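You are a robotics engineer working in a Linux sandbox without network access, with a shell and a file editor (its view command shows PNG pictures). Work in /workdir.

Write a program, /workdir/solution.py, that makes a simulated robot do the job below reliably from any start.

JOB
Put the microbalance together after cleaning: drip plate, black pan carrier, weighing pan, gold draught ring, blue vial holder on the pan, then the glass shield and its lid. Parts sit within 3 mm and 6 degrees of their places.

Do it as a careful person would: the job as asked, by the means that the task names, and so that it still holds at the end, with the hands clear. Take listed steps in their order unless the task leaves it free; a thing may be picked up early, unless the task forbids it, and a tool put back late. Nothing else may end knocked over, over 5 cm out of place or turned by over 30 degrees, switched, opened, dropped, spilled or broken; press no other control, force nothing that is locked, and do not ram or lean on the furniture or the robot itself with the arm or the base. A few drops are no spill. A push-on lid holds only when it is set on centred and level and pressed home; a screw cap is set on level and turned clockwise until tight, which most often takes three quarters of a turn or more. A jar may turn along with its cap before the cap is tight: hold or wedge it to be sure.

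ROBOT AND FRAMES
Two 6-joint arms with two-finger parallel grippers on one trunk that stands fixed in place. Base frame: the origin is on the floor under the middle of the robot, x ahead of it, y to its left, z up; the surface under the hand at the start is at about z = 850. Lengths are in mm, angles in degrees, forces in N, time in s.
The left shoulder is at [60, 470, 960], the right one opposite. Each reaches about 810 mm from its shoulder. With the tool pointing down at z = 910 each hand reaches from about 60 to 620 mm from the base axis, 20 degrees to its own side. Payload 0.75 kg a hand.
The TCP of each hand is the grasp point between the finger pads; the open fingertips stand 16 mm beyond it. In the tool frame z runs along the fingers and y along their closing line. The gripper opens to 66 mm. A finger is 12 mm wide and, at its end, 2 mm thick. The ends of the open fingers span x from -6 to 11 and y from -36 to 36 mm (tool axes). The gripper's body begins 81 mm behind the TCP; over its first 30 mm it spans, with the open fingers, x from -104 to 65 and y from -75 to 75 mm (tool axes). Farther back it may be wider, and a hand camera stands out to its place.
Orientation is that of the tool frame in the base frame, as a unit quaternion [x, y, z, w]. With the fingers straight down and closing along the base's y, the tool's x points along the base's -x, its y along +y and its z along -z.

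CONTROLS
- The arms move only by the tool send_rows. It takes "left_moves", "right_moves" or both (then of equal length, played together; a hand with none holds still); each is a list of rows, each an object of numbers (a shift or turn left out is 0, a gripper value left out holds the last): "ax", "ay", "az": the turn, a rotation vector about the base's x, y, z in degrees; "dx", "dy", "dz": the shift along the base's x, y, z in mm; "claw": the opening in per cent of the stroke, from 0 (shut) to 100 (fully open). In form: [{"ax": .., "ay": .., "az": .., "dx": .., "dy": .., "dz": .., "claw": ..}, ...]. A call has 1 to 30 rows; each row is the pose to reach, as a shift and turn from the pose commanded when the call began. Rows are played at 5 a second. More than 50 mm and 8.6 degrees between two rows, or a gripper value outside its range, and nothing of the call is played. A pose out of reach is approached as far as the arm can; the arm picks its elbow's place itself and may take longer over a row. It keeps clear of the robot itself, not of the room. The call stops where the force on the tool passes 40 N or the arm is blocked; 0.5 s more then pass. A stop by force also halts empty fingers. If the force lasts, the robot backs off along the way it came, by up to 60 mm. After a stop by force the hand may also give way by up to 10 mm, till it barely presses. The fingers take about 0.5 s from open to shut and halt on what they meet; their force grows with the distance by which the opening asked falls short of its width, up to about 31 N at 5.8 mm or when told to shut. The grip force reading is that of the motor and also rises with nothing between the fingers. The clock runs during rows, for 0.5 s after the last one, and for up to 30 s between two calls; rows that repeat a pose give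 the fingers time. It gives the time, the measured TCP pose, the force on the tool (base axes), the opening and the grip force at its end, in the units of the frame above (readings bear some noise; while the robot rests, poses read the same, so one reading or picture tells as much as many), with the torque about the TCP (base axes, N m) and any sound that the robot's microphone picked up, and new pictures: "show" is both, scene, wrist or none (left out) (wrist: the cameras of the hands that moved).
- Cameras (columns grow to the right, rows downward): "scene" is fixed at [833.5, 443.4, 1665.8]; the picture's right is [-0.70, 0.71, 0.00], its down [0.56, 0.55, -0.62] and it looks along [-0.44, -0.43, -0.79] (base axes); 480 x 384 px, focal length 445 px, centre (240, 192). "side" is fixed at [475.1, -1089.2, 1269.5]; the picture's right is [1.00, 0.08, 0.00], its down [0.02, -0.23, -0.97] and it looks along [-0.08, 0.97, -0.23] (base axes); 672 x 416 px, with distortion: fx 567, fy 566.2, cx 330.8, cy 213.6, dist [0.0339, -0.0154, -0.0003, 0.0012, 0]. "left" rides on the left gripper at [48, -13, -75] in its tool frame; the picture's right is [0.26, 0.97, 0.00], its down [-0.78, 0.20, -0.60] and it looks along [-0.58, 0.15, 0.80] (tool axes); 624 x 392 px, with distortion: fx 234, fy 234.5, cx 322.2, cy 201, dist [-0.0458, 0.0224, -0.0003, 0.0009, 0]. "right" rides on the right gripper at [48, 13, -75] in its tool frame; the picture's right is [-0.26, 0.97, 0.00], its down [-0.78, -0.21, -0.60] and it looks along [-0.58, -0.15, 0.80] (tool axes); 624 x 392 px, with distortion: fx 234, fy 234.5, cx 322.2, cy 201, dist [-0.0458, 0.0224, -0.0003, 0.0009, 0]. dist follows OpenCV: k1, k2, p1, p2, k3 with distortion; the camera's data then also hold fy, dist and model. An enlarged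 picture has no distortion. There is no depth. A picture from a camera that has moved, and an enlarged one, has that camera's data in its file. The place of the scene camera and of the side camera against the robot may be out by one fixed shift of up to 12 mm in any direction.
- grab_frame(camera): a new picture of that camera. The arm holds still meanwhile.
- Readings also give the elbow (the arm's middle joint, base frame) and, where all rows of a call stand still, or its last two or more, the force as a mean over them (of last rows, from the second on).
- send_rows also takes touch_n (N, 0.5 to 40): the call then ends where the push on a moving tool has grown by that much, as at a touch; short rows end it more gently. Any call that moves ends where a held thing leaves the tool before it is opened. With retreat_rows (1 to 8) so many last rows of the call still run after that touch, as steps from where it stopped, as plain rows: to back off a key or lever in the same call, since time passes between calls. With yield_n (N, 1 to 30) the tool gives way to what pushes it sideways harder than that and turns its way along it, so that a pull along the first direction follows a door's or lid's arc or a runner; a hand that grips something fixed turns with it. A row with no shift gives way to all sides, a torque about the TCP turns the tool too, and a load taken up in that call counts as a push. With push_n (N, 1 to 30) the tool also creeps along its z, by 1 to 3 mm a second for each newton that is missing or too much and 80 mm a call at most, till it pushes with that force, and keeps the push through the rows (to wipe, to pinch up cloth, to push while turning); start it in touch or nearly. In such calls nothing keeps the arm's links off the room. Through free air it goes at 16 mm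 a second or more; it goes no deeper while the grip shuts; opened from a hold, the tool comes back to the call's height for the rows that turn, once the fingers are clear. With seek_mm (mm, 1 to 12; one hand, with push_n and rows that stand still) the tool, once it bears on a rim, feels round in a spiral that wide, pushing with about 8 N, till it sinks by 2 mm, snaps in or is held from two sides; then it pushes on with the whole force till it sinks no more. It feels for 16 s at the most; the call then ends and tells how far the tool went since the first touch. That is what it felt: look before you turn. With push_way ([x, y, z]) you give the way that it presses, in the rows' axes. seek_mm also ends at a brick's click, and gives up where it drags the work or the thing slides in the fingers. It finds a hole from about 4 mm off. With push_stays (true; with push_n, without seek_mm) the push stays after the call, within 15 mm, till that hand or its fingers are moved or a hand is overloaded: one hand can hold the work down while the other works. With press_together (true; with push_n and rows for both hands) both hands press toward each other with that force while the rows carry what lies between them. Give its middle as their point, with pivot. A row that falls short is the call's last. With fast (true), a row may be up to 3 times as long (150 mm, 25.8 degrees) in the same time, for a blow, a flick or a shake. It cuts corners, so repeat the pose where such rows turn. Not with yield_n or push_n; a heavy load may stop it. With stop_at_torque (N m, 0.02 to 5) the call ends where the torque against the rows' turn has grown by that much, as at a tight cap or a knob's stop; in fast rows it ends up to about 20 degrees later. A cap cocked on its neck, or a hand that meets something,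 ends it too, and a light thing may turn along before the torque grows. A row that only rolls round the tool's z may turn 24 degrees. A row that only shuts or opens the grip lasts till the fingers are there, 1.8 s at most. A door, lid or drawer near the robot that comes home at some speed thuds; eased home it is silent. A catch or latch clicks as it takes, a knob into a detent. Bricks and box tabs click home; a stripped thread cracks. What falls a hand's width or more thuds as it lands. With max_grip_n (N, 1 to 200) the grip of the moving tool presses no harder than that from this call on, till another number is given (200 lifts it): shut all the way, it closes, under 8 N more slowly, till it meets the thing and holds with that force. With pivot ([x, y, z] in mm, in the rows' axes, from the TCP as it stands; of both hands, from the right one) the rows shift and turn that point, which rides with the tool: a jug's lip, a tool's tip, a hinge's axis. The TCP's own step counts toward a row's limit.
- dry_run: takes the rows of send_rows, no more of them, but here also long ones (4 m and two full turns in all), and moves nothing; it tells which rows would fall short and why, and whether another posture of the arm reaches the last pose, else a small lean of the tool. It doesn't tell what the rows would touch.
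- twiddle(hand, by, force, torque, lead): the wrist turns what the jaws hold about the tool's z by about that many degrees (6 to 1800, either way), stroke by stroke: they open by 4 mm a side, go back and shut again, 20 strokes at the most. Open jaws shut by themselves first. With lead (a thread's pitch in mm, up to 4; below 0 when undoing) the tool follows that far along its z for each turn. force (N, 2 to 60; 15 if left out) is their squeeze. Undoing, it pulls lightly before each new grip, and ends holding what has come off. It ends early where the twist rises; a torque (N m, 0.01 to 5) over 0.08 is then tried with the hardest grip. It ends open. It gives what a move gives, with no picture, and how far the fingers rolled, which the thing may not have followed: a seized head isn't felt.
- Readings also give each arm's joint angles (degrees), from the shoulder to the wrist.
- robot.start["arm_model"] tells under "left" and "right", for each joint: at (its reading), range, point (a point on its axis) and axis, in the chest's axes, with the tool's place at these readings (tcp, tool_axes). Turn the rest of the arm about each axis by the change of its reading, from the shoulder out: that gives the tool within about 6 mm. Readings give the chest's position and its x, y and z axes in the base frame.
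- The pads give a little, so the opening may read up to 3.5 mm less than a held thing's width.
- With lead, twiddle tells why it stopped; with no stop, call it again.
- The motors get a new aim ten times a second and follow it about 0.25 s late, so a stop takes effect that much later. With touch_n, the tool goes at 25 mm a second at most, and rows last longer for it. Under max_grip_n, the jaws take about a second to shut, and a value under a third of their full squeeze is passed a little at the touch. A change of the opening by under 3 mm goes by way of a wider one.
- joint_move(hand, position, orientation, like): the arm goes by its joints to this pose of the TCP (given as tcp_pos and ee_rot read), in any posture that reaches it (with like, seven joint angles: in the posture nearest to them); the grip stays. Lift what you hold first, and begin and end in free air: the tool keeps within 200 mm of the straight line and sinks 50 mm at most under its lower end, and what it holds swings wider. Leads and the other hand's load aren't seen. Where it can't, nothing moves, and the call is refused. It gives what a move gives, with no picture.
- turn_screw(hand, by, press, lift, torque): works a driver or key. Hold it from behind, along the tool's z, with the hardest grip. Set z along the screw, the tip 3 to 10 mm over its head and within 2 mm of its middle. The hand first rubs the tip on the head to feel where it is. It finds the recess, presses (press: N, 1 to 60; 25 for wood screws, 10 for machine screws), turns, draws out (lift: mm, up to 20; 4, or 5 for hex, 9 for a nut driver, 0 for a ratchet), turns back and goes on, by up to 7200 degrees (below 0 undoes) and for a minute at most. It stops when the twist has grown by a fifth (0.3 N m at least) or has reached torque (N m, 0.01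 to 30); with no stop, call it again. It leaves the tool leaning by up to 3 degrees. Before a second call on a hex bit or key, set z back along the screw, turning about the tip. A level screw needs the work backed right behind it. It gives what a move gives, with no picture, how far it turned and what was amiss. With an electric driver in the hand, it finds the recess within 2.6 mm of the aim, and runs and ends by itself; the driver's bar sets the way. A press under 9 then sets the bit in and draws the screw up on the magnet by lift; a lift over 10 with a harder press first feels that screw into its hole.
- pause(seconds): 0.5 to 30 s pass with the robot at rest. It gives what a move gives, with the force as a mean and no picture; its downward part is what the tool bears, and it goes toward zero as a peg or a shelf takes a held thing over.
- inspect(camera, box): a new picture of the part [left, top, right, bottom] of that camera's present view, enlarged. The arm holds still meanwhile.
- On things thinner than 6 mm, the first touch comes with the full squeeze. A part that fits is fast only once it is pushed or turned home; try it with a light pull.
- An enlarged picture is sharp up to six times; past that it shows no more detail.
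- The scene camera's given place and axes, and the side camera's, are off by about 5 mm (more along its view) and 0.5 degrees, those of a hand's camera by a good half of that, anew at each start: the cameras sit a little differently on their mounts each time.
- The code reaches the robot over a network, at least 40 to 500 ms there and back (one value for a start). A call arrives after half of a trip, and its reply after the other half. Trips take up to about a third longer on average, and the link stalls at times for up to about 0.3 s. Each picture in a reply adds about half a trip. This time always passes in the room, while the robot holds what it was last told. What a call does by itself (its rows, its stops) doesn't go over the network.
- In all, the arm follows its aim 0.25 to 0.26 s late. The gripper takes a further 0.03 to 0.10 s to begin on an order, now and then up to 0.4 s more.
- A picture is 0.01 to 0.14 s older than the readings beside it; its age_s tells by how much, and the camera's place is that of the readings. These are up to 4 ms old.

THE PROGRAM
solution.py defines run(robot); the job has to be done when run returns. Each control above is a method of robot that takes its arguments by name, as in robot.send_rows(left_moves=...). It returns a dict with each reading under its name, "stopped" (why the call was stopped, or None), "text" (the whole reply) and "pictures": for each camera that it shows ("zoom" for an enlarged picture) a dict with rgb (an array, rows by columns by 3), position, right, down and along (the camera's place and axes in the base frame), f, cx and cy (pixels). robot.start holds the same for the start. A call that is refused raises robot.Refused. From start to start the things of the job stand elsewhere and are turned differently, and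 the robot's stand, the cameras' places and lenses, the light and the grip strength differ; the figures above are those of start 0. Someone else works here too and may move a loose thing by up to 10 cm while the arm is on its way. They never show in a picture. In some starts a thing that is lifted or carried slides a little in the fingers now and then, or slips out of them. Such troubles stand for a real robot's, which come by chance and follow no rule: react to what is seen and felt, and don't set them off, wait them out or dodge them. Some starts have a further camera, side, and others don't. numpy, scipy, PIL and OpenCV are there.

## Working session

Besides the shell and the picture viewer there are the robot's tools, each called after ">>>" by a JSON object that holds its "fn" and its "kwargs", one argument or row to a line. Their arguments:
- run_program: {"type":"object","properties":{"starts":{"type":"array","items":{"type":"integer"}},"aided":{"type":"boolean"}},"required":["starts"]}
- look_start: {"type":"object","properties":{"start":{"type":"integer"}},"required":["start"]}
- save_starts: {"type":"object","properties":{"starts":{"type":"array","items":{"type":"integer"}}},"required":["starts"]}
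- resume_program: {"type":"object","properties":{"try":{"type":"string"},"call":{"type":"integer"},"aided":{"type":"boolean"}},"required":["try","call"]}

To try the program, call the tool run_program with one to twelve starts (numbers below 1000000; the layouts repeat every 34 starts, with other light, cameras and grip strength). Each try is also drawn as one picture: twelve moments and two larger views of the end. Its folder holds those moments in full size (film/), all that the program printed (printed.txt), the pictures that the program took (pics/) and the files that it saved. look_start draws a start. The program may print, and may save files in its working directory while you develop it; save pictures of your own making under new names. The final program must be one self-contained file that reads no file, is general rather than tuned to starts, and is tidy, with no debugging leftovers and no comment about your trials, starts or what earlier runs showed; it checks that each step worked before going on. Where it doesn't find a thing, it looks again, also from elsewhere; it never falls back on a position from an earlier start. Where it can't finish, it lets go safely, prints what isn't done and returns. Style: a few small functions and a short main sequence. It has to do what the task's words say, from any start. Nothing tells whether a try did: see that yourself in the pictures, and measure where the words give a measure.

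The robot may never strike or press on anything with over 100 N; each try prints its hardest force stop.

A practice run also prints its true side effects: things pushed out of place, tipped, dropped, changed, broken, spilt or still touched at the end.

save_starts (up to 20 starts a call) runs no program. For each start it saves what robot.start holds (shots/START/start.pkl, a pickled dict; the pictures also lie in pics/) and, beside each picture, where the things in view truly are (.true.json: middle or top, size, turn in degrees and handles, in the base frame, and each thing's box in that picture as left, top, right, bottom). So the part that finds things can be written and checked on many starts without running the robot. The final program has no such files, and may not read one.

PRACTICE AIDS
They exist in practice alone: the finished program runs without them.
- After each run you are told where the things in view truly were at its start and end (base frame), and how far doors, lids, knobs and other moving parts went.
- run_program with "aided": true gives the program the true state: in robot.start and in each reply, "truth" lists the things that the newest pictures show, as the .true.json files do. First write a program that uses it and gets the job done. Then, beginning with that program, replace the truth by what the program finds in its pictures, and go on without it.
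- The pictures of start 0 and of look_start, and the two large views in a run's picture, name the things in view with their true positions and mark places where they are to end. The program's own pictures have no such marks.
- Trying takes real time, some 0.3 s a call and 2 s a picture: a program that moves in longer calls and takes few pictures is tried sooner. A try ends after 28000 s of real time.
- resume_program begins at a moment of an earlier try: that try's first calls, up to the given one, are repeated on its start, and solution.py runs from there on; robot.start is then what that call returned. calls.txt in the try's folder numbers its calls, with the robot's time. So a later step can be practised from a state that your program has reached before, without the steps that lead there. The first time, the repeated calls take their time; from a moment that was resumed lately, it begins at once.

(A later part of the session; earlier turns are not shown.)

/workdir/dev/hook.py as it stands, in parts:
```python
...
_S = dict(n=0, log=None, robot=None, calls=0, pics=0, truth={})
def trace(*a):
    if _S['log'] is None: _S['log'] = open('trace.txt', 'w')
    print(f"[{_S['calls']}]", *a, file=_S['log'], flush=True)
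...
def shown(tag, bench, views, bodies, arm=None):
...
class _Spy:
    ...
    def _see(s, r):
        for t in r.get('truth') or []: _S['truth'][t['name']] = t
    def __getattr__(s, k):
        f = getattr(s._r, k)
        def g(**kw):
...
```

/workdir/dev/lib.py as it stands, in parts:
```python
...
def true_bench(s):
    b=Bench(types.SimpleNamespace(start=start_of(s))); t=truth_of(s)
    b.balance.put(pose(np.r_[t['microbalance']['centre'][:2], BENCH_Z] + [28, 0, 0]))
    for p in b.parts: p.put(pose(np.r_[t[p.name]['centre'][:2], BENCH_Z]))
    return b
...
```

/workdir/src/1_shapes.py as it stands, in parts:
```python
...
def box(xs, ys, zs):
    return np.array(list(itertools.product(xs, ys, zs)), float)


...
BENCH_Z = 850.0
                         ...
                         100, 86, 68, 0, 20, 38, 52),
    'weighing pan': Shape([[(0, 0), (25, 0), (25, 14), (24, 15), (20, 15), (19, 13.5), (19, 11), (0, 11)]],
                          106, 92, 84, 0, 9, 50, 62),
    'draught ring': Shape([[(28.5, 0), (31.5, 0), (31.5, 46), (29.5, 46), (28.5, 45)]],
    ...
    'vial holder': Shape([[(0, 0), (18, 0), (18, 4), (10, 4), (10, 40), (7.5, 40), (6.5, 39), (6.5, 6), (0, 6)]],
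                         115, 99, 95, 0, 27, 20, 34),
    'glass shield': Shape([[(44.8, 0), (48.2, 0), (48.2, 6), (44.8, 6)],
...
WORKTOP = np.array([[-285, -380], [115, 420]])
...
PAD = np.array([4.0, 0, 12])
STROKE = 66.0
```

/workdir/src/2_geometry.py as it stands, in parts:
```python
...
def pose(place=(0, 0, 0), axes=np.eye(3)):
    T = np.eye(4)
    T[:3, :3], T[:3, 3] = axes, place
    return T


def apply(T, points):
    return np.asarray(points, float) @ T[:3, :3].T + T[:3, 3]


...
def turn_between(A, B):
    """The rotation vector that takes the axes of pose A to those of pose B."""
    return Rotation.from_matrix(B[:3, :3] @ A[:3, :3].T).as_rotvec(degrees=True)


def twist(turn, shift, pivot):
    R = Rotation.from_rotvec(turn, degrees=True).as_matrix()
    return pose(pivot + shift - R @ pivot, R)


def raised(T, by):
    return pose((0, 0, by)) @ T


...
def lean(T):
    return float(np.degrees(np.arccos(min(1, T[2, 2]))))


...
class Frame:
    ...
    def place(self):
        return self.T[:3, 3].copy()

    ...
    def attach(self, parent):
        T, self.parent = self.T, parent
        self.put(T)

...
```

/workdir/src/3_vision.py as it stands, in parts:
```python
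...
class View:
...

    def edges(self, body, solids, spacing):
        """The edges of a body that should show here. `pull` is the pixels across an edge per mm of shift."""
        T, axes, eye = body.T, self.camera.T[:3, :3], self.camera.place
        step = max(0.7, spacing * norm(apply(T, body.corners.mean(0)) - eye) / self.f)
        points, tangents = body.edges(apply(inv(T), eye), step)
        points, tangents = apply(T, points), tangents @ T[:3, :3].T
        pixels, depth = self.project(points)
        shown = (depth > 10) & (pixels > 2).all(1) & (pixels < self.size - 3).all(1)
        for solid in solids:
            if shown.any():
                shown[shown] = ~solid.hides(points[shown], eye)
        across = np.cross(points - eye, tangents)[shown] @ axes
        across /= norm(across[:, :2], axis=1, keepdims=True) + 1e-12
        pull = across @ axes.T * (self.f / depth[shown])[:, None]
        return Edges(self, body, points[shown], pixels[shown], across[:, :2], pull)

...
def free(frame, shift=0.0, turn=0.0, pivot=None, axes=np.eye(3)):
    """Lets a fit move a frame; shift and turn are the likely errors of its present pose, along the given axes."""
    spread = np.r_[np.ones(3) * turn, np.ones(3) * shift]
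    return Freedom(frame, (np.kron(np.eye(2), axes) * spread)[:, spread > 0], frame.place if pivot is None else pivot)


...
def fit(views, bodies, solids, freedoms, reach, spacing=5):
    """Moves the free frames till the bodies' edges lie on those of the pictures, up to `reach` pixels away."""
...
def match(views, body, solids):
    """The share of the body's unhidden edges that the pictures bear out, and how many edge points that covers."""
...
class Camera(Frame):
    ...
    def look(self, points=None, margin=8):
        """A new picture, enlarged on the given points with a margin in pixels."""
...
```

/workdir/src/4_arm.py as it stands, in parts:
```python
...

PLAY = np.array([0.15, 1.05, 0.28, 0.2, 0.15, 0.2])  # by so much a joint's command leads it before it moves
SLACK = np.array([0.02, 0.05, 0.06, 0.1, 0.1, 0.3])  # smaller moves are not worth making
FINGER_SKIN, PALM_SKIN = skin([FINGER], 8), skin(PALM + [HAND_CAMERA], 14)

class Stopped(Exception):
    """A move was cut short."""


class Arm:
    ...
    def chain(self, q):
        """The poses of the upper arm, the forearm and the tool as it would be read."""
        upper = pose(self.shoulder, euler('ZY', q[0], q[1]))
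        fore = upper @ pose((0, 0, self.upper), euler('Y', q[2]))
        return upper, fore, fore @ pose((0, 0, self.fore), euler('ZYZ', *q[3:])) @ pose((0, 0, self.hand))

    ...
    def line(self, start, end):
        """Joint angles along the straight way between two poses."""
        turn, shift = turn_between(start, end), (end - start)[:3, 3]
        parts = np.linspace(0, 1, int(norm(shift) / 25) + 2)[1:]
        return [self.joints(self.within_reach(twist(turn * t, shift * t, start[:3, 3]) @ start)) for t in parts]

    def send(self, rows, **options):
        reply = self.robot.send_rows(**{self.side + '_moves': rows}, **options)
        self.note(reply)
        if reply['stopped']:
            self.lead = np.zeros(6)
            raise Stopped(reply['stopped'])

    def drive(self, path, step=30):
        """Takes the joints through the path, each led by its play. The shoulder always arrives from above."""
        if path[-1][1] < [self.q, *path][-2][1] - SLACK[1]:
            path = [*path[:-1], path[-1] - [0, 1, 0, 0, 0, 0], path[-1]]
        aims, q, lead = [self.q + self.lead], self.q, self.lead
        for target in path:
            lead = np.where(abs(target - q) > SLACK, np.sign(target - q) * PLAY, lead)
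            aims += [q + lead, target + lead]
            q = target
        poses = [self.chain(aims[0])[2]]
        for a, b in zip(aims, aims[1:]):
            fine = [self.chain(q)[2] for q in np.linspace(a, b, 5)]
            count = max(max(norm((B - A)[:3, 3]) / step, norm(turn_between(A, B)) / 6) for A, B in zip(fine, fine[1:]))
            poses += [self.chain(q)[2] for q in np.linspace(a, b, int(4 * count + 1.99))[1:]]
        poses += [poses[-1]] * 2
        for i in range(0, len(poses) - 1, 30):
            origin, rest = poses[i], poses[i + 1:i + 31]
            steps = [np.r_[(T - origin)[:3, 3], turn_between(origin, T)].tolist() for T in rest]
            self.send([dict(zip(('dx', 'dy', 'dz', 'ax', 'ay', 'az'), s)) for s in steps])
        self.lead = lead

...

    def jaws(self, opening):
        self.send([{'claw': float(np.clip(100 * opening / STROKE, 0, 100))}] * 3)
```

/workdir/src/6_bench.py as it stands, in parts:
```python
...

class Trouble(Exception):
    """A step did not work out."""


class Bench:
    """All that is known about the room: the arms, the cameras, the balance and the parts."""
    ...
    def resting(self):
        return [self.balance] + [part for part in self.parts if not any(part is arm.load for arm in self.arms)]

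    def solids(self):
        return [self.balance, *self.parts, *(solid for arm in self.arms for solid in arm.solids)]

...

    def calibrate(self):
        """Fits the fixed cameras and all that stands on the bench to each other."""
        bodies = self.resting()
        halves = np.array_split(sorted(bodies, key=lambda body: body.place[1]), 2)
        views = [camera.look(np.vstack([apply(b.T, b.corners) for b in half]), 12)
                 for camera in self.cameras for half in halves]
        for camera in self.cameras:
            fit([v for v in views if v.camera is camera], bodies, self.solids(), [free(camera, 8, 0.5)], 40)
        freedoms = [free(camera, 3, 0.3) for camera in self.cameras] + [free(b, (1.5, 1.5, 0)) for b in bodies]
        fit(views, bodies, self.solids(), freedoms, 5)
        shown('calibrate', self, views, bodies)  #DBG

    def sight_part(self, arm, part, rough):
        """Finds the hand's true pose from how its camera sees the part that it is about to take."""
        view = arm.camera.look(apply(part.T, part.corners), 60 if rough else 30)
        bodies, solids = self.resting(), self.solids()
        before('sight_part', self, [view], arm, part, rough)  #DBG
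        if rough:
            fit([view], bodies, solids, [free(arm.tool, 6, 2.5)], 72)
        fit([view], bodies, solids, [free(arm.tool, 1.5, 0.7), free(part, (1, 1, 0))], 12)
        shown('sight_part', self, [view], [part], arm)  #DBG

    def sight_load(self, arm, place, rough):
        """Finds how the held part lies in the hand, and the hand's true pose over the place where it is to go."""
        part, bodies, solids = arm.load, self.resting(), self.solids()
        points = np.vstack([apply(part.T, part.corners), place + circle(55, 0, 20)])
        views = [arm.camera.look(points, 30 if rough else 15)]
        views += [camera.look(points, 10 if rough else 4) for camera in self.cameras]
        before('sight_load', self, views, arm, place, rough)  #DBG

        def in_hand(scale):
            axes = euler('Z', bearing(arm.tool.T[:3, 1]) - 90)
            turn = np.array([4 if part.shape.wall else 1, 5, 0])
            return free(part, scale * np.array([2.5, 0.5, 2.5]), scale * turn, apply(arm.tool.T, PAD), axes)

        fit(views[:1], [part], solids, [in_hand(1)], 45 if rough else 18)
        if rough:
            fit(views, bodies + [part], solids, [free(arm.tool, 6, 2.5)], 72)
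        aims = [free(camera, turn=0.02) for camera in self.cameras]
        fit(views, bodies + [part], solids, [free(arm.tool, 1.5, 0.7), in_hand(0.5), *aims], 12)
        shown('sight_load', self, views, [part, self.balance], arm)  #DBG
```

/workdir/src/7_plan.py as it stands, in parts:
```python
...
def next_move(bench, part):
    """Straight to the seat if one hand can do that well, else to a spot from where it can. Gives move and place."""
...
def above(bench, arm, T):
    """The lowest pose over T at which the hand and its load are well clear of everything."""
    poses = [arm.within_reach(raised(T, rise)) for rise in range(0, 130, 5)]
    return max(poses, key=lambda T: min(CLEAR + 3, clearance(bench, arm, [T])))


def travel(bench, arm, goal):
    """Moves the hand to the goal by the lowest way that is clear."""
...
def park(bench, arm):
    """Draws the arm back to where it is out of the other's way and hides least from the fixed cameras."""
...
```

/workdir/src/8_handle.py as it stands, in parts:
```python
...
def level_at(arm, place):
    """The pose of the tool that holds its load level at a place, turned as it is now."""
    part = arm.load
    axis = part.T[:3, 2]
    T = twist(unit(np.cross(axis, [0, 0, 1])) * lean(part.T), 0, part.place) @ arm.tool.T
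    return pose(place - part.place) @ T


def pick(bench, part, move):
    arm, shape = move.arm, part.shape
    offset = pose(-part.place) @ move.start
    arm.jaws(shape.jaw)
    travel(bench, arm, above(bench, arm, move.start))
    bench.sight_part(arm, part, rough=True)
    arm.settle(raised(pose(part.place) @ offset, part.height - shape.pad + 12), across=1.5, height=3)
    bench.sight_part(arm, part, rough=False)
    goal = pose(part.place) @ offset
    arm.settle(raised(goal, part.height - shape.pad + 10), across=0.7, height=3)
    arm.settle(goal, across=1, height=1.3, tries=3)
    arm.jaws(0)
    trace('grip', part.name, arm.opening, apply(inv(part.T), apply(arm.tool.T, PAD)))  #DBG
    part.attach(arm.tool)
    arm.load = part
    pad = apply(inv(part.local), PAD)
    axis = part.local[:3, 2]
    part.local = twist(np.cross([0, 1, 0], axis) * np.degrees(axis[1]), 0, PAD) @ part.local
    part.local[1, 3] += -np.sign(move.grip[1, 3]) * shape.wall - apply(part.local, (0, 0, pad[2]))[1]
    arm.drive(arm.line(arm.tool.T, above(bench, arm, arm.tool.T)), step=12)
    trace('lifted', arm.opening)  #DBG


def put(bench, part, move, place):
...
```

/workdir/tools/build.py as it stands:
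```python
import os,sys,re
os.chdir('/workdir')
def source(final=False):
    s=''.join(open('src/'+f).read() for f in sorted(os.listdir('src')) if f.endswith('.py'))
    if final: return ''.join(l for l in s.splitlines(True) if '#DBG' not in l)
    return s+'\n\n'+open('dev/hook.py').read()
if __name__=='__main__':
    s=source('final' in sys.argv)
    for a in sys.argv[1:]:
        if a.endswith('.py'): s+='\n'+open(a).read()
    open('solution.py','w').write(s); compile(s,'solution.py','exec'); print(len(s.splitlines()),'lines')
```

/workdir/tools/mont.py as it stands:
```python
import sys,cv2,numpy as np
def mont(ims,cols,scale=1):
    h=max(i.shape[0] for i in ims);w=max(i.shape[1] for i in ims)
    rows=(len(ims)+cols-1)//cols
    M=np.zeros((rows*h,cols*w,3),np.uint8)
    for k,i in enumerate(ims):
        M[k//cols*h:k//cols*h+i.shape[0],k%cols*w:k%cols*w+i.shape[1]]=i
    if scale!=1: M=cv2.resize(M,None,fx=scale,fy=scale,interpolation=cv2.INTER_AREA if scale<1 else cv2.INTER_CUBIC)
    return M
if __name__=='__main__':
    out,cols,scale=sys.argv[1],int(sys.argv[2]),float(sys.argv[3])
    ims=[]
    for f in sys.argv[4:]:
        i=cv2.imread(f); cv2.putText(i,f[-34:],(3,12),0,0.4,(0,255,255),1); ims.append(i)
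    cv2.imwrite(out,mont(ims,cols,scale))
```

View /workdir/view/a.png

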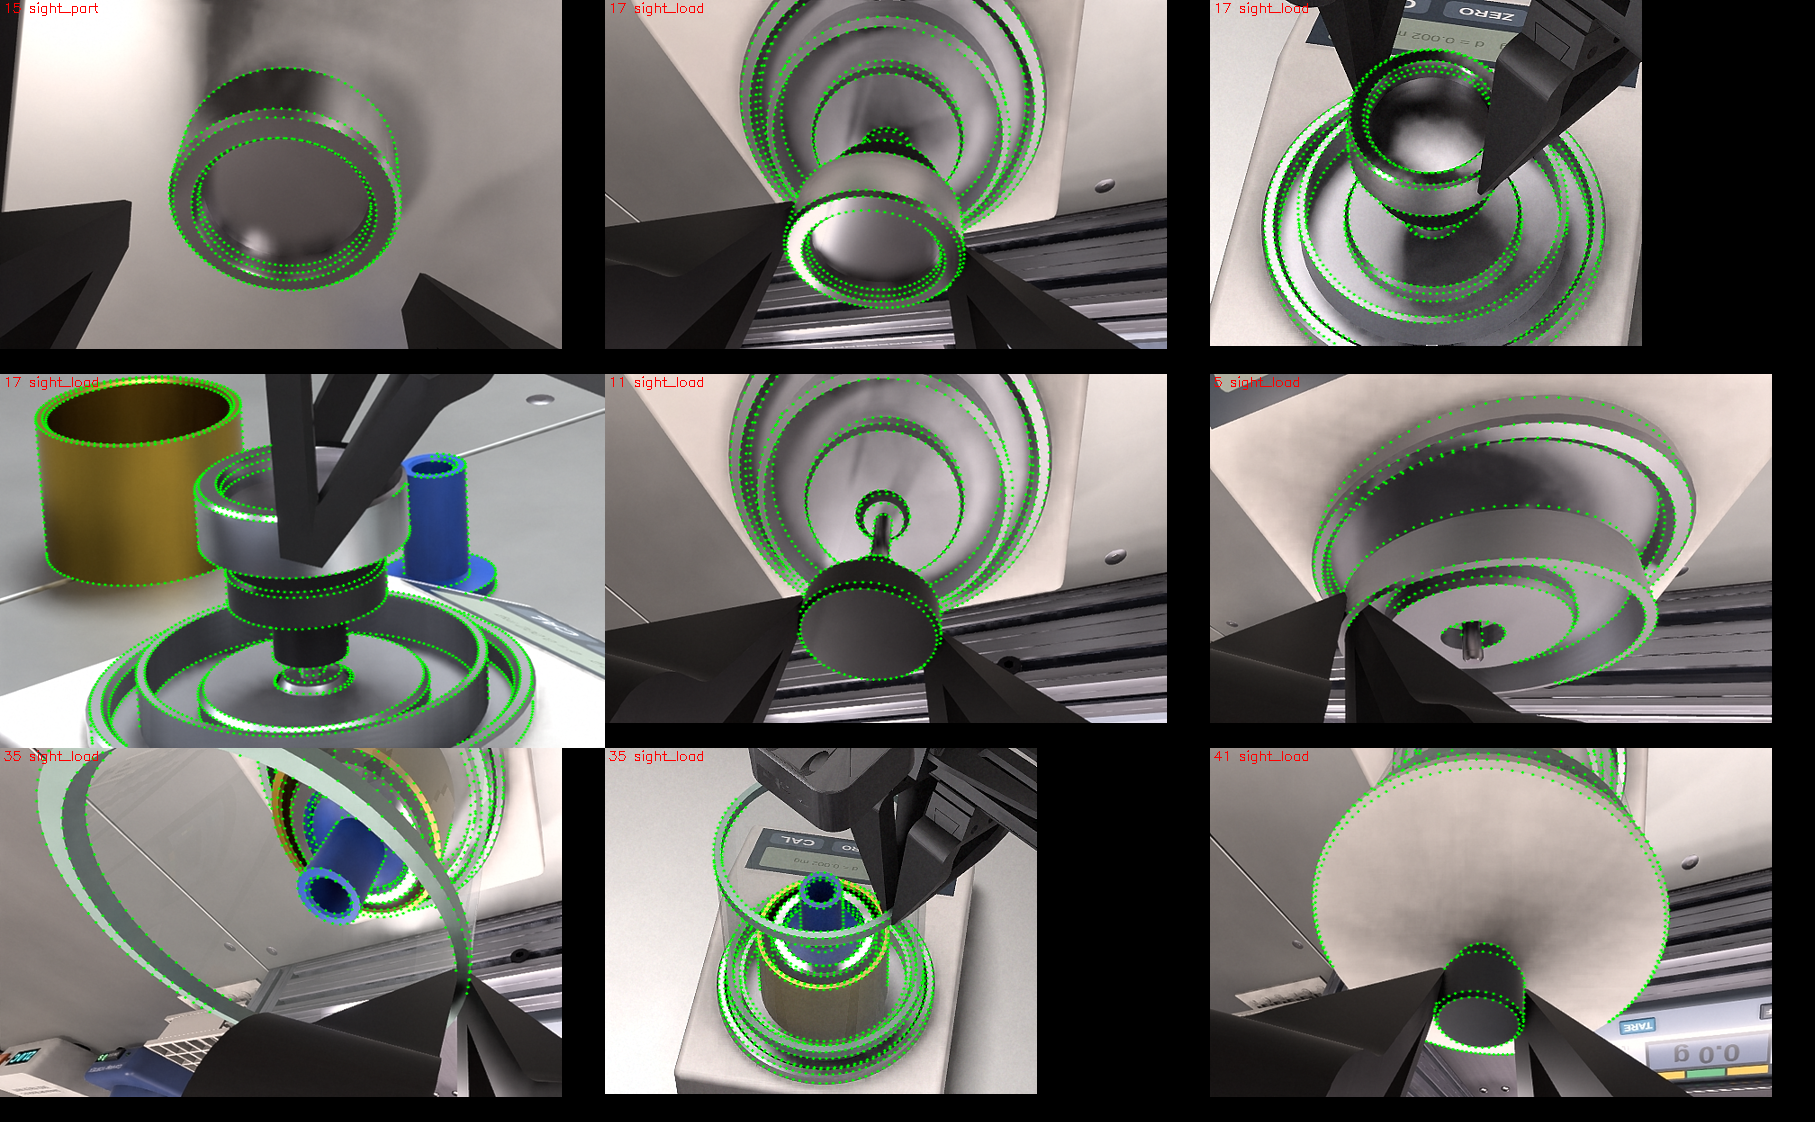

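```bash
cd /workdir && python - <<'E'
p='src/1_shapes.py'; s=open(p).read()
s=s.replace("""(19, 13.5), (19, 11), (0, 11)]],
                          106, 92, 84, 0, 9, 50, 62)""","""(19, 13.5), (19, 8), (0, 8)]],
                          106, 92, 86.5, 0, 9, 50, 62)""").replace("115, 99, 95, 0, 27","115, 101.5, 94.5, 0, 27")
open(p,'w').write(s)
E
cat > src/5_search.py <<'E'
# ---------------------------------------------------------------- searching the bench

CELL, TILE = 2, 100  # a search map's cells in mm, and the cells along a tile that shares one template


def doubled(x, y):
    """A direction without its sign, as the cosine and sine of twice its angle."""
    return np.stack([x * x - y * y, 2 * x * y], -1)


def votes(view, body, corner, tiles):
    """A map of how well the picture's edges agree with the body standing at each cell of the bench."""
    field = doubled(view.gx, view.gy).mean(2)
    field /= norm(field, axis=2, keepdims=True) + (4 * view.noise) ** 2
    lens = np.array([[view.f, 0, view.centre[0]], [0, view.f, view.centre[1]], [0, 0, 1]]) @ inv(view.camera.T)[:3]
    total, was = np.zeros((tiles[1] * TILE, tiles[0] * TILE), np.float32), body.T
    for i, j in itertools.product(*map(range, tiles)):
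        origin = np.r_[corner + CELL * TILE * np.array([i, j]), BENCH_Z]
        body.put(pose(origin + [CELL * TILE / 2, CELL * TILE / 2, 0]))
        edges = view.edges(body, [body], 3, framed=False)
        tile = total[j * TILE:(j + 1) * TILE, i * TILE:(i + 1) * TILE]
        for point, normal in zip(edges.points - body.place + origin, np.float32(doubled(*edges.normals.T))):
            warp = lens @ np.array([[CELL, 0, point[0]], [0, CELL, point[1]], [0, 0, point[2]], [0, 0, 1]])
            tile += cv2.warpPerspective(field, warp, (TILE, TILE), flags=cv2.WARP_INVERSE_MAP | cv2.INTER_LINEAR) @ normal
        tile /= len(edges.points) + 10
    body.put(was)
    return total


E
python - <<'E'
p='/workdir/src/3_vision.py'; s=open(p).read()
s=s.replace("def edges(self, body, solids, spacing):","def edges(self, body, solids, spacing, framed=True):")
s=s.replace("shown = (depth > 10) & (pixels > 2).all(1) & (pixels < self.size - 3).all(1)","shown = (depth > 10) & (((pixels > 2) & (pixels < self.size - 3)).all(1) | (not framed))")
open(p,'w').write(s)
E
cat > dev/t_det.py <<'E'
exec(open('/workdir/dev/lib.py').read())
np.set_printoptions(precision=2)
cv2.setNumThreads(1)
for s in range(int(sys.argv[1]),int(sys.argv[2])):
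    b=true_bench(s); t0=time.time(); out=[]
    for body in [b.balance]+b.parts:
        corner,tiles=(np.array([330,-300]),(2,4)) if body is b.balance else (b.balance.place[:2]+WORKTOP[0],(2,4))
        X,Y=np.meshgrid(corner[0]+CELL*np.arange(tiles[0]*TILE),corner[1]+CELL*np.arange(tiles[1]*TILE))
        near=np.hypot(X-body.place[0],Y-body.place[1])<40
        other=np.any([np.hypot(X-o.place[0],Y-o.place[1])<(60 if o is b.balance else o.radius+10) for o in [b.balance]+b.parts if o is not body],axis=0)
        o=[]
        for c in b.cameras:
            v=votes(c.first,body,corner,tiles); o.append('%2.0f/%2.0f/%2.0f'%(100*v[near].max(),100*v[~near&other].max(),100*v[~near&~other].max()))
        out.append(' '.join(o))
    print('%2d'%s,' | '.join(out),'%.0fs'%(time.time()-t0),flush=True)
E
(python dev/t_det.py 0 17 > /tmp/a.txt & python dev/t_det.py 17 34 > /tmp/b.txt; wait; cat /tmp/a.txt /tmp/b.txt)
```

```text
 0 66/50/22 60/24/55 | 70/34/41 78/44/40 | 60/62/37 41/55/37 | 59/46/48 47/53/41 | 83/55/38 80/39/50 | 73/44/23 42/32/35 | 66/47/20 63/43/60 | 63/67/54 43/51/54 5s
 1 66/47/22 62/32/45 | 71/39/28 66/45/36 | 70/63/39 63/39/52 | 55/54/39 41/47/48 | 84/56/26 61/39/40 | 76/38/26 54/42/27 | 63/45/26 74/38/42 | 86/64/41 81/57/57 6s
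 2 68/46/26 68/21/37 | 67/33/28 71/45/38 | 71/57/34 66/51/52 | 60/47/44 51/46/44 | 84/58/41 85/36/49 | 77/35/25 51/40/29 | 75/37/30 82/28/36 | 87/58/61 63/56/51 7s
 3 54/45/29 67/28/31 | 45/31/26 66/37/32 | 73/57/41 61/37/40 | 53/63/36 55/40/37 | 75/39/32 84/35/46 | 69/39/25 64/37/27 | 58/34/34 75/42/46 | 72/51/39 46/59/45 5s
 4 70/58/35 68/29/60 | 78/45/36 79/53/40 | 70/61/29 69/54/47 | 53/50/45 66/43/38 | 85/55/46 85/35/47 | 69/38/26 81/40/31 | 69/45/29 80/34/40 | 89/62/25 73/61/59 6s
 5 72/30/33 61/23/32 | 67/42/27 76/35/33 | 68/46/46 58/48/45 | 60/45/37 54/38/36 | 76/51/49 85/49/42 | 63/42/26 71/37/26 | 79/53/39 63/43/48 | 66/61/59 73/47/48 5s
 6 72/42/27 65/57/55 | 74/36/41 64/42/36 | 70/55/47 61/50/36 | 57/51/54 57/45/43 | 83/54/31 85/50/39 | 75/45/32 61/36/36 | 76/46/31 77/39/47 | 70/64/61 85/51/57 6s
 7 69/52/41 64/35/49 | 67/38/36 78/43/33 | 65/44/52 51/50/37 | 56/47/41 65/42/36 | 83/49/52 87/46/49 | 66/35/35 67/33/34 | 68/43/45 69/33/48 | 74/64/50 36/47/57 4s
 8 70/33/33 61/45/63 | 72/36/34 67/34/34 | 69/55/46 66/45/36 | 63/43/37 59/42/39 | 80/46/50 78/34/42 | 75/48/25 21/35/30 | 79/51/33 70/31/39 | 60/62/57 64/46/50 5s
 9 68/45/31 66/29/39 | 66/39/45 77/39/35 | 72/68/44 59/43/33 | 58/56/52 69/44/38 | 84/51/50 86/52/37 | 77/49/27 71/29/28 | 80/45/20 68/48/53 | 77/63/66 60/47/52 5s
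10 70/47/37 63/30/45 | 71/35/31 73/44/30 | 53/54/43 64/55/39 | 63/44/36 62/52/39 | 86/53/51 82/46/52 | 73/45/22 30/39/34 | 74/51/29 67/39/52 | 67/57/50 52/54/58 6s
11 71/48/22 67/40/38 | 76/31/36 72/46/38 | 68/54/36 59/47/39 | 61/45/49 64/46/41 | 85/52/38 88/38/51 | 77/41/27 59/31/30 | 68/47/26 59/34/51 | 83/54/25 28/47/58 4s
12 67/45/27 59/39/40 | 73/37/29 63/29/37 | 68/58/50 65/47/39 | 60/45/29 28/42/41 | 82/54/39 85/42/38 | 68/41/28 62/39/28 | 68/37/25 66/41/41 | 84/66/58 72/42/49 5s
13 72/36/34 63/24/31 | 75/41/34 73/49/44 | 62/51/35 58/49/41 | 51/48/47 62/37/33 | 80/51/45 82/47/51 | 77/40/27 48/35/26 | 76/47/28 71/34/42 | 75/65/33 64/62/52 5s
14 58/45/27 55/37/57 | 65/43/26 29/50/46 | 61/53/37 61/43/43 | 61/49/35 39/48/48 | 80/51/32 47/39/62 | 69/51/33 55/40/53 | 59/36/30 69/34/43 | 71/56/51 68/59/50 6s
15 54/31/19 64/28/47 | 40/34/17 75/45/36 | 68/68/32 50/52/45 | 46/59/34 59/47/45 | 67/34/23 82/40/50 | 62/38/32 61/34/27 | 47/40/22 68/34/49 | 40/61/24 48/53/59 4s
16 61/51/37 65/45/44 | 63/39/35 75/34/31 | 66/51/33 65/46/33 | 46/51/45 57/39/32 | 81/49/43 82/47/53 | 59/59/32 56/32/25 | 70/37/37 70/37/32 | 81/57/56 83/49/35 4s
17 71/65/62 68/25/39 | 77/39/30 76/39/33 | 66/54/38 70/46/42 | 62/49/48 59/45/36 | 85/55/36 87/44/48 | 71/37/26 62/30/28 | 79/44/29 63/45/47 | 87/57/63 51/47/57 7s
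18 69/63/32 65/23/44 | 65/35/31 77/41/36 | 66/56/37 65/54/55 | 67/46/37 57/47/33 | 84/46/41 88/55/40 | 71/42/26 70/31/29 | 72/51/32 61/35/54 | 72/56/64 36/51/55 6s
19 62/50/25 59/22/35 | 57/39/41 60/41/33 | 63/66/47 62/38/41 | 56/50/54 37/44/39 | 79/48/38 72/37/38 | 68/47/34 53/35/31 | 71/45/28 72/30/45 | 61/64/51 73/51/55 5s
20 67/57/38 63/38/53 | 68/36/27 78/37/39 | 69/53/45 60/55/44 | 60/52/36 63/49/43 | 83/53/46 85/41/52 | 69/50/31 66/33/30 | 74/40/31 50/44/46 | 59/60/30 46/50/62 6s
21 64/50/48 67/32/31 | 70/49/38 71/35/37 | 66/48/44 62/51/37 | 55/50/46 58/44/42 | 84/52/36 85/46/49 | 66/36/35 70/38/31 | 72/41/35 73/44/23 | 69/60/58 76/56/50 5s
22 69/55/26 66/31/41 | 72/35/22 72/37/31 | 69/64/38 59/53/39 | 64/47/44 53/53/34 | 79/53/30 83/47/48 | 75/47/28 68/35/24 | 66/46/25 61/45/48 | 58/67/60 50/51/59 5s
23 53/41/51 61/36/43 | 52/46/33 69/35/34 | 56/49/43 49/52/35 | 42/48/40 44/46/40 | 80/50/53 88/38/50 | 61/43/29 51/33/31 | 64/36/41 44/52/37 | 67/49/41 55/45/58 4s
24 68/52/26 53/29/37 | 75/35/30 37/41/41 | 67/62/41 52/36/42 | 53/50/43 55/41/44 | 83/51/29 77/37/63 | 77/46/30 49/34/33 | 38/40/25 60/38/48 | 89/65/31 78/48/45 5s
25 69/47/35 64/30/43 | 70/37/22 77/40/36 | 74/60/36 55/52/34 | 62/56/34 47/47/36 | 81/53/31 84/49/53 | 74/43/33 21/38/28 | 55/38/34 60/50/56 | 78/64/44 72/51/61 3s
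26 65/55/49 68/35/41 | 69/48/34 42/44/35 | 58/51/47 65/51/49 | 60/50/51 56/38/36 | 85/52/36 81/34/34 | 70/40/34 70/35/32 | 67/46/67 75/29/44 | 75/53/59 84/58/52 5s
27 65/35/26 62/36/39 | 68/41/46 77/42/39 | 64/65/42 72/47/56 | 56/54/49 59/49/38 | 83/55/35 87/33/47 | 71/48/26 63/33/33 | 70/45/29 67/46/42 | 61/72/47 35/49/59 5s
28 74/55/35 59/34/64 | 78/44/28 48/46/42 | 72/60/49 51/44/42 | 66/50/38 59/44/35 | 85/55/52 89/40/41 | 77/45/28 57/37/32 | 74/41/32 65/36/39 | 87/61/59 57/36/49 6s
29 66/53/26 60/28/50 | 73/37/40 59/41/36 | 70/59/35 60/37/41 | 63/49/47 38/42/45 | 86/59/34 83/31/42 | 71/44/26 60/34/42 | 69/45/25 71/27/44 | 72/63/54 65/47/49 6s
30 69/60/28 61/22/43 | 72/31/34 72/35/33 | 61/48/35 67/43/36 | 63/43/41 54/35/34 | 82/50/42 86/44/35 | 74/44/22 66/26/26 | 71/47/27 57/34/57 | 56/58/59 43/43/48 5s
31 57/42/37 67/47/44 | 54/41/32 73/38/31 | 64/40/36 59/50/32 | 55/49/43 64/40/33 | 83/52/40 85/50/38 | 36/50/34 70/37/26 | 75/41/35 78/44/30 | 67/58/55 86/55/34 5s
32 70/61/26 62/31/30 | 68/41/41 70/36/35 | 67/59/46 72/40/38 | 65/47/47 47/39/32 | 84/47/36 85/47/34 | 68/53/27 59/33/29 | 77/38/30 66/30/42 | 82/65/60 42/46/50 4s
33 68/43/31 64/27/37 | 70/32/32 72/35/39 | 65/43/31 49/50/29 | 56/43/39 54/51/41 | 75/45/41 81/49/44 | 44/41/27 64/34/29 | 72/50/36 58/42/42 | 82/54/50 40/46/56 6s
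```

```bash
cd /workdir && python - <<'E'
p='src/4_arm.py'; s=open(p).read()
s=s.replace("PLAY = np.array([0.15, 1.05, 0.28, 0.2, 0.15, 0.2])","PLAY = np.array([0.09, 1.05, 0.33, 0.1, 0.1, 0.1])")
s=s.replace('''class Stopped(Exception):
    """A move was cut short."""''','''class Trouble(Exception):
    """A step did not work out."""''')
s=s.replace("raise Stopped(reply['stopped'])","raise Trouble('a move was stopped: ' + reply['stopped'])")
i=s.index("    def drive("); 
s=s[:i]+'''    def drive(self, path, step=35):
        """Takes the joints through the path, each led by its play. The shoulder always arrives from above."""
        if path[-1][1] < [self.q, *path][-2][1] - SLACK[1]:
            path = [*path[:-1], path[-1] - [0, 0.8, 0, 0, 0, 0], path[-1]]
        aims, q, lead = [self.q + self.lead], self.q, self.lead
        for target in path:
            moving = abs(target - q) > SLACK
            turned = np.where(moving, np.sign(target - q) * PLAY, lead)
            aims += [q + turned] * int(abs(turned - lead).max() > 0.5) + [target + turned]
            q, lead = target, turned
        poses = [self.chain(aims[0])[2]]
        for a, b in zip(aims, aims[1:]):
            fine = [self.chain(q)[2] for q in np.linspace(a, b, 5)]
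            count = max(max(norm((B - A)[:3, 3]) / step, norm(turn_between(A, B)) / 7) for A, B in zip(fine, fine[1:]))
            poses += [self.chain(q)[2] for q in np.linspace(a, b, int(4 * count) + 2)[1:]]
        poses.append(poses[-1])
        for i in range(0, len(poses) - 1, 30):
            origin, rest = poses[i], poses[i + 1:i + 31]
            steps = [np.r_[(T - origin)[:3, 3], turn_between(origin, T)].tolist() for T in rest]
            self.send([dict(zip(('dx', 'dy', 'dz', 'ax', 'ay', 'az'), s)) for s in steps])
        self.lead = lead

    def miss(self, goal, point):
        return apply(goal, point) - apply(self.tool.T, point)

    def shift(self, goal, point, step=10):
        """One straight move that brings a point of the tool to where the goal pose has it."""
        T = self.tool.T
        trace('  shift', self.miss(goal, point), round(norm(turn_between(T, goal)), 1))  #DBG
        self.drive(self.line(T, goal if norm(turn_between(T, goal)) > 1.2 else pose(self.miss(goal, point)) @ T), step)
        trace('    left', self.miss(goal, point))  #DBG

    def home_in(self, goal, point, across):
        """Comes down on the goal in stages, which the joints follow best, till the point is that near sideways."""
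        for attempt in range(5):
            for rise in (8, 4, 0):
                miss = self.miss(goal, point)
                aligned = norm(miss[:2]) < across and norm(turn_between(self.tool.T, goal)) < 2
                if aligned and abs(miss[2]) < 2:
                    return
                if rise == 0 or (rise == 8 if aligned else miss[2] < -rise - 2) and miss[2] < -12 * aligned or (
                        rise == 4 and not aligned):
                    self.shift(raised(goal, rise), point)

    def jaws(self, opening):
        self.send([{'claw': float(np.clip(100 * opening / STROKE, 0, 100))}] * 2)


'''
i=s.index("    def home_in("); j=s.index("    def jaws(")
s=s[:i]+'''    def home_in(self, goal, point, across):
        """Comes down on the goal in short stages, which the joints follow best, till it is that near sideways."""
        for _ in range(10):
            miss = self.miss(goal, point)
            aligned = norm(miss[:2]) < across and norm(turn_between(self.tool.T, goal)) < 2
            if aligned and abs(miss[2]) < 2:
                return
            over = -miss[2]
            self.shift(raised(goal, 5 if over > 14 else 0 if over > 2 or aligned else 5), point)

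'''+s[j:]
s=s.replace("raised(goal, 5 if over > 14 else 0 if over > 2 or aligned else 5)","raised(goal, 0 if 2 < over < 10 or aligned and over < 10 else 5)")
s=s.replace("SLACK = np.array([0.02, 0.05, 0.06, 0.1, 0.1, 0.3])","SLACK = np.array([0.03, 0.2, 0.08, 0.1, 0.1, 0.3])")
open(p,'w').write(s)

p='src/6_bench.py'; s=open(p).read()
s=s.replace('''class Trouble(Exception):
    """A step did not work out."""


''','')
i=s.index("    def calibrate"); j=s.index("    def sight_part")
s=s[:i]+'''    def overview(self):
        """Enlarged pictures of the right, middle and left of the worktop from each fixed camera."""
        (x0, y0), (x1, y1) = WORKTOP
        cuts = np.linspace(y0, y1, 4)
        return [camera.look(apply(self.balance.T, box([x0, x1], [a, b], [0, 80])), 10)
                for camera in self.cameras for a, b in zip(cuts, cuts[1:])]

    def calibrate(self, views):
        """Fits the fixed cameras and all that stands on the bench to each other."""
        bodies = self.resting()
        for camera in self.cameras:
            fit([v for v in views if v.camera is camera], bodies, self.solids(), [free(camera, 8, 0.5)], 40)
        freedoms = [free(camera, 3, 0.3) for camera in self.cameras] + [free(b, (1.5, 1.5, 0)) for b in bodies]
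        fit(views, bodies, self.solids(), freedoms, 5)
        shown('calibrate', self, views, bodies)  #DBG

'''+s[j:]
s=s.replace("""        shown('sight_part', self, [view], [part], arm)  #DBG
""","""        shown('sight_part', self, [view], [part], arm)  #DBG
        if match([view], part, solids)[0] < 0.42:
            raise Trouble('the %s is not where it was' % part.name)
""")
s=s.replace("""        shown('sight_load', self, views, [part, self.balance], arm)  #DBG
""","""        shown('sight_load', self, views, [part, self.balance], arm)  #DBG
        if match(views, part, solids)[0] < 0.4:
            raise Trouble('the %s cannot be made out in the hand' % part.name)
""")
open(p,'w').write(s)

p='src/8_handle.py'; s=open(p).read()
i=s.index("def pick(")
s=s[:i]+'''def rise(bench, arm):
    arm.drive(arm.line(arm.tool.T, above(bench, arm, arm.tool.T)), step=15)


def check_grip(arm, part):
    if abs(arm.opening - part.shape.width + 1.2) > 1 + part.shape.width / 7:
        raise Trouble('the hand does not hold the %s' % part.name)


def pick(bench, part, move):
    arm, shape = move.arm, part.shape
    offset, over = pose(-part.place) @ move.start, part.height - shape.pad + 11
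    arm.jaws(shape.jaw)
    travel(bench, arm, above(bench, arm, raised(move.start, over + 10)))
    bench.sight_part(arm, part, rough=True)
    arm.shift(raised(pose(part.place) @ offset, over + 5), PAD)
    bench.sight_part(arm, part, rough=False)
    goal = pose(part.place) @ offset
    arm.home_in(raised(goal, over), PAD, min(1.5, (shape.jaw - shape.width) / 3.5))
    for height in (4, 0, 0):
        if arm.miss(goal, PAD)[2] < -height - 1.2:
            arm.shift(raised(goal, height), PAD)
    arm.jaws(0)
    trace('grip', part.name, arm.opening, apply(inv(part.T), apply(arm.tool.T, PAD)))  #DBG
    check_grip(arm, part)
    arm.load = part
    part.attach(arm.tool)
    axis, pad = part.local[:3, 2], apply(inv(part.local), PAD)
    part.local = twist(np.cross([0, 1, 0], axis) * np.degrees(axis[1]), 0, PAD) @ part.local
    part.local[1, 3] -= np.sign(move.grip[1, 3]) * shape.wall + apply(part.local, (0, 0, pad[2]))[1]
    rise(bench, arm)
    check_grip(arm, part)


def insert(arm, place):
    """Lowers the held part to its place. Gives the height at which it came to rest above that."""
    part, stalls = arm.load, 0
    while part.place[2] > place[2] + 0.8 and stalls < 2:
        z = part.place[2]
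        step = min(z - place[2], 3 if stalls else 5)
        arm.shift(level_at(arm, np.r_[place[:2], z - step]), part.local[:3, 3], step=3)
        stalls = stalls + 1 if z - part.place[2] < 0.4 * step else 0
    return part.place[2] - place[2]


def put(bench, part, move, place):
    arm, shape = move.arm, part.shape
    on_seat = place[2] > BENCH_Z + 20
    hover, entry = (shape.hover - shape.seat, shape.entry - shape.seat) if on_seat else (25, 2)
    travel(bench, arm, raised(move.end, hover + 4))
    check_grip(arm, part)
    bench.sight_load(arm, place, rough=True)
    if hover > entry + 20:
        arm.home_in(level_at(arm, place + [0, 0, hover - 6]), part.local[:3, 3], 1.5)
    for attempt in range(4):
        arm.shift(level_at(arm, place + [0, 0, entry + 8]), part.local[:3, 3])
        bench.sight_load(arm, place, rough=False)
        arm.home_in(level_at(arm, place + [0, 0, entry + 2.5]), part.local[:3, 3], 0.8 if on_seat else 3)
        insert(arm, place)
        bench.sight_load(arm, place, rough=False)
        if part.place[2] < place[2] + 2:
            break
        trace('BLOCKED', part.place - place)  #DBG
    else:
        raise Trouble('the %s does not go home' % part.name)
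    arm.jaws(min(shape.jaw, shape.width + 8))
    part.attach(None)
    arm.load = None
    part.put(pose(np.r_[part.place[:2], place[2]]))
    rise(bench, arm)
    view = arm.camera.look(apply(part.T, part.corners), 40)
    fit([view], bench.resting(), bench.solids(), [free(arm.tool, 1.5, 0.7), free(part, 1.5, (2, 2, 0))], 18)
    shown('released', bench, [view], [part], arm)  #DBG
    trace('result', part.name, part.place - place, round(lean(part.T), 1))  #DBG


def run(robot):
    bench = Bench(robot)
    truth = _S['truth']
    bench.balance.put(pose(np.r_[truth['microbalance']['centre'][:2], BENCH_Z] + [28, 0, 0]))
    for part in bench.parts:
        part.put(pose(np.r_[truth[part.name]['centre'][:2], BENCH_Z]))
    for arm in bench.arms:
        park(bench, arm)
    bench.calibrate(bench.overview())
    offset = bench.balance.place - np.r_[truth['microbalance']['centre'][:2], BENCH_Z] - [28, 0, 0]
    for part in bench.parts:
        for leg in range(5):
            try:
                move, place = next_move(bench, part)
                for arm in bench.arms:
                    if arm is not move.arm:
                        park(bench, arm)
                pick(bench, part, move)
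                put(bench, part, move, place)
                if place[2] > BENCH_Z + 20:
                    break
            except Trouble as trouble:
                trace('TROUBLE', trouble, move.arm.opening)
                print('TROUBLE', trouble)
                arm = move.arm
                shown('trouble', bench, [c.look() for c in [arm.camera] + bench.cameras], [part], arm)
                if arm.load and arm.opening > 1:
                    return
                arm.load = None
                part.attach(None)
                part.put(pose((0, 0, 0)))
                arm.jaws(max(arm.opening, 20))
                arm.drive(arm.line(arm.tool.T, raised(arm.tool.T, 40)))
                park(bench, arm)
                views = bench.overview()
                t = truth[part.name]
                trace('TRUTH', t)
                part.put(pose(np.r_[t['centre'][:2], t['foot_top_z'][0]] + offset))
                shown('after trouble', bench, views, [part])
                if t['tilt'] > 10 or t['foot_top_z'][0] < 840:
                    return
                fit(views, [part], bench.solids(), [free(part, (1.5, 1.5, 0))], 10)
    for arm in bench.arms:
        park(bench, arm)
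'''
open(p,'w').write(s)

p='dev/hook.py'; s=open(p).read()
s=s.replace("""        for t in r.get('truth') or []: _S['truth'][t['name']] = t""","""        for t in r.get('truth') or []:
            o = _S['truth'].get(t['name']); _S['truth'][t['name']] = t
            if o and 'foot_top_z' in t and t['foot_top_z'][0] < 853 and o['foot_top_z'][0] < 853 and norm(np.subtract(o['centre'], t['centre'])) > 3: trace('MOVED', t['name'], o['centre'], t['centre'], t['tilt'])""")
open(p,'w').write(s)
E
sed -n '/def home_in/,/def jaws/p' src/4_arm.py; python tools/build.py
```

```text
    def home_in(self, goal, point, across):
        """Comes down on the goal in short stages, which the joints follow best, till it is that near sideways."""
        for _ in range(10):
            miss = self.miss(goal, point)
            aligned = norm(miss[:2]) < across and norm(turn_between(self.tool.T, goal)) < 2
            if aligned and abs(miss[2]) < 2:
                return
            over = -miss[2]
            self.shift(raised(goal, 0 if 2 < over < 10 or aligned and over < 10 else 5), point)

    def jaws(self, opening):
948 lines
```

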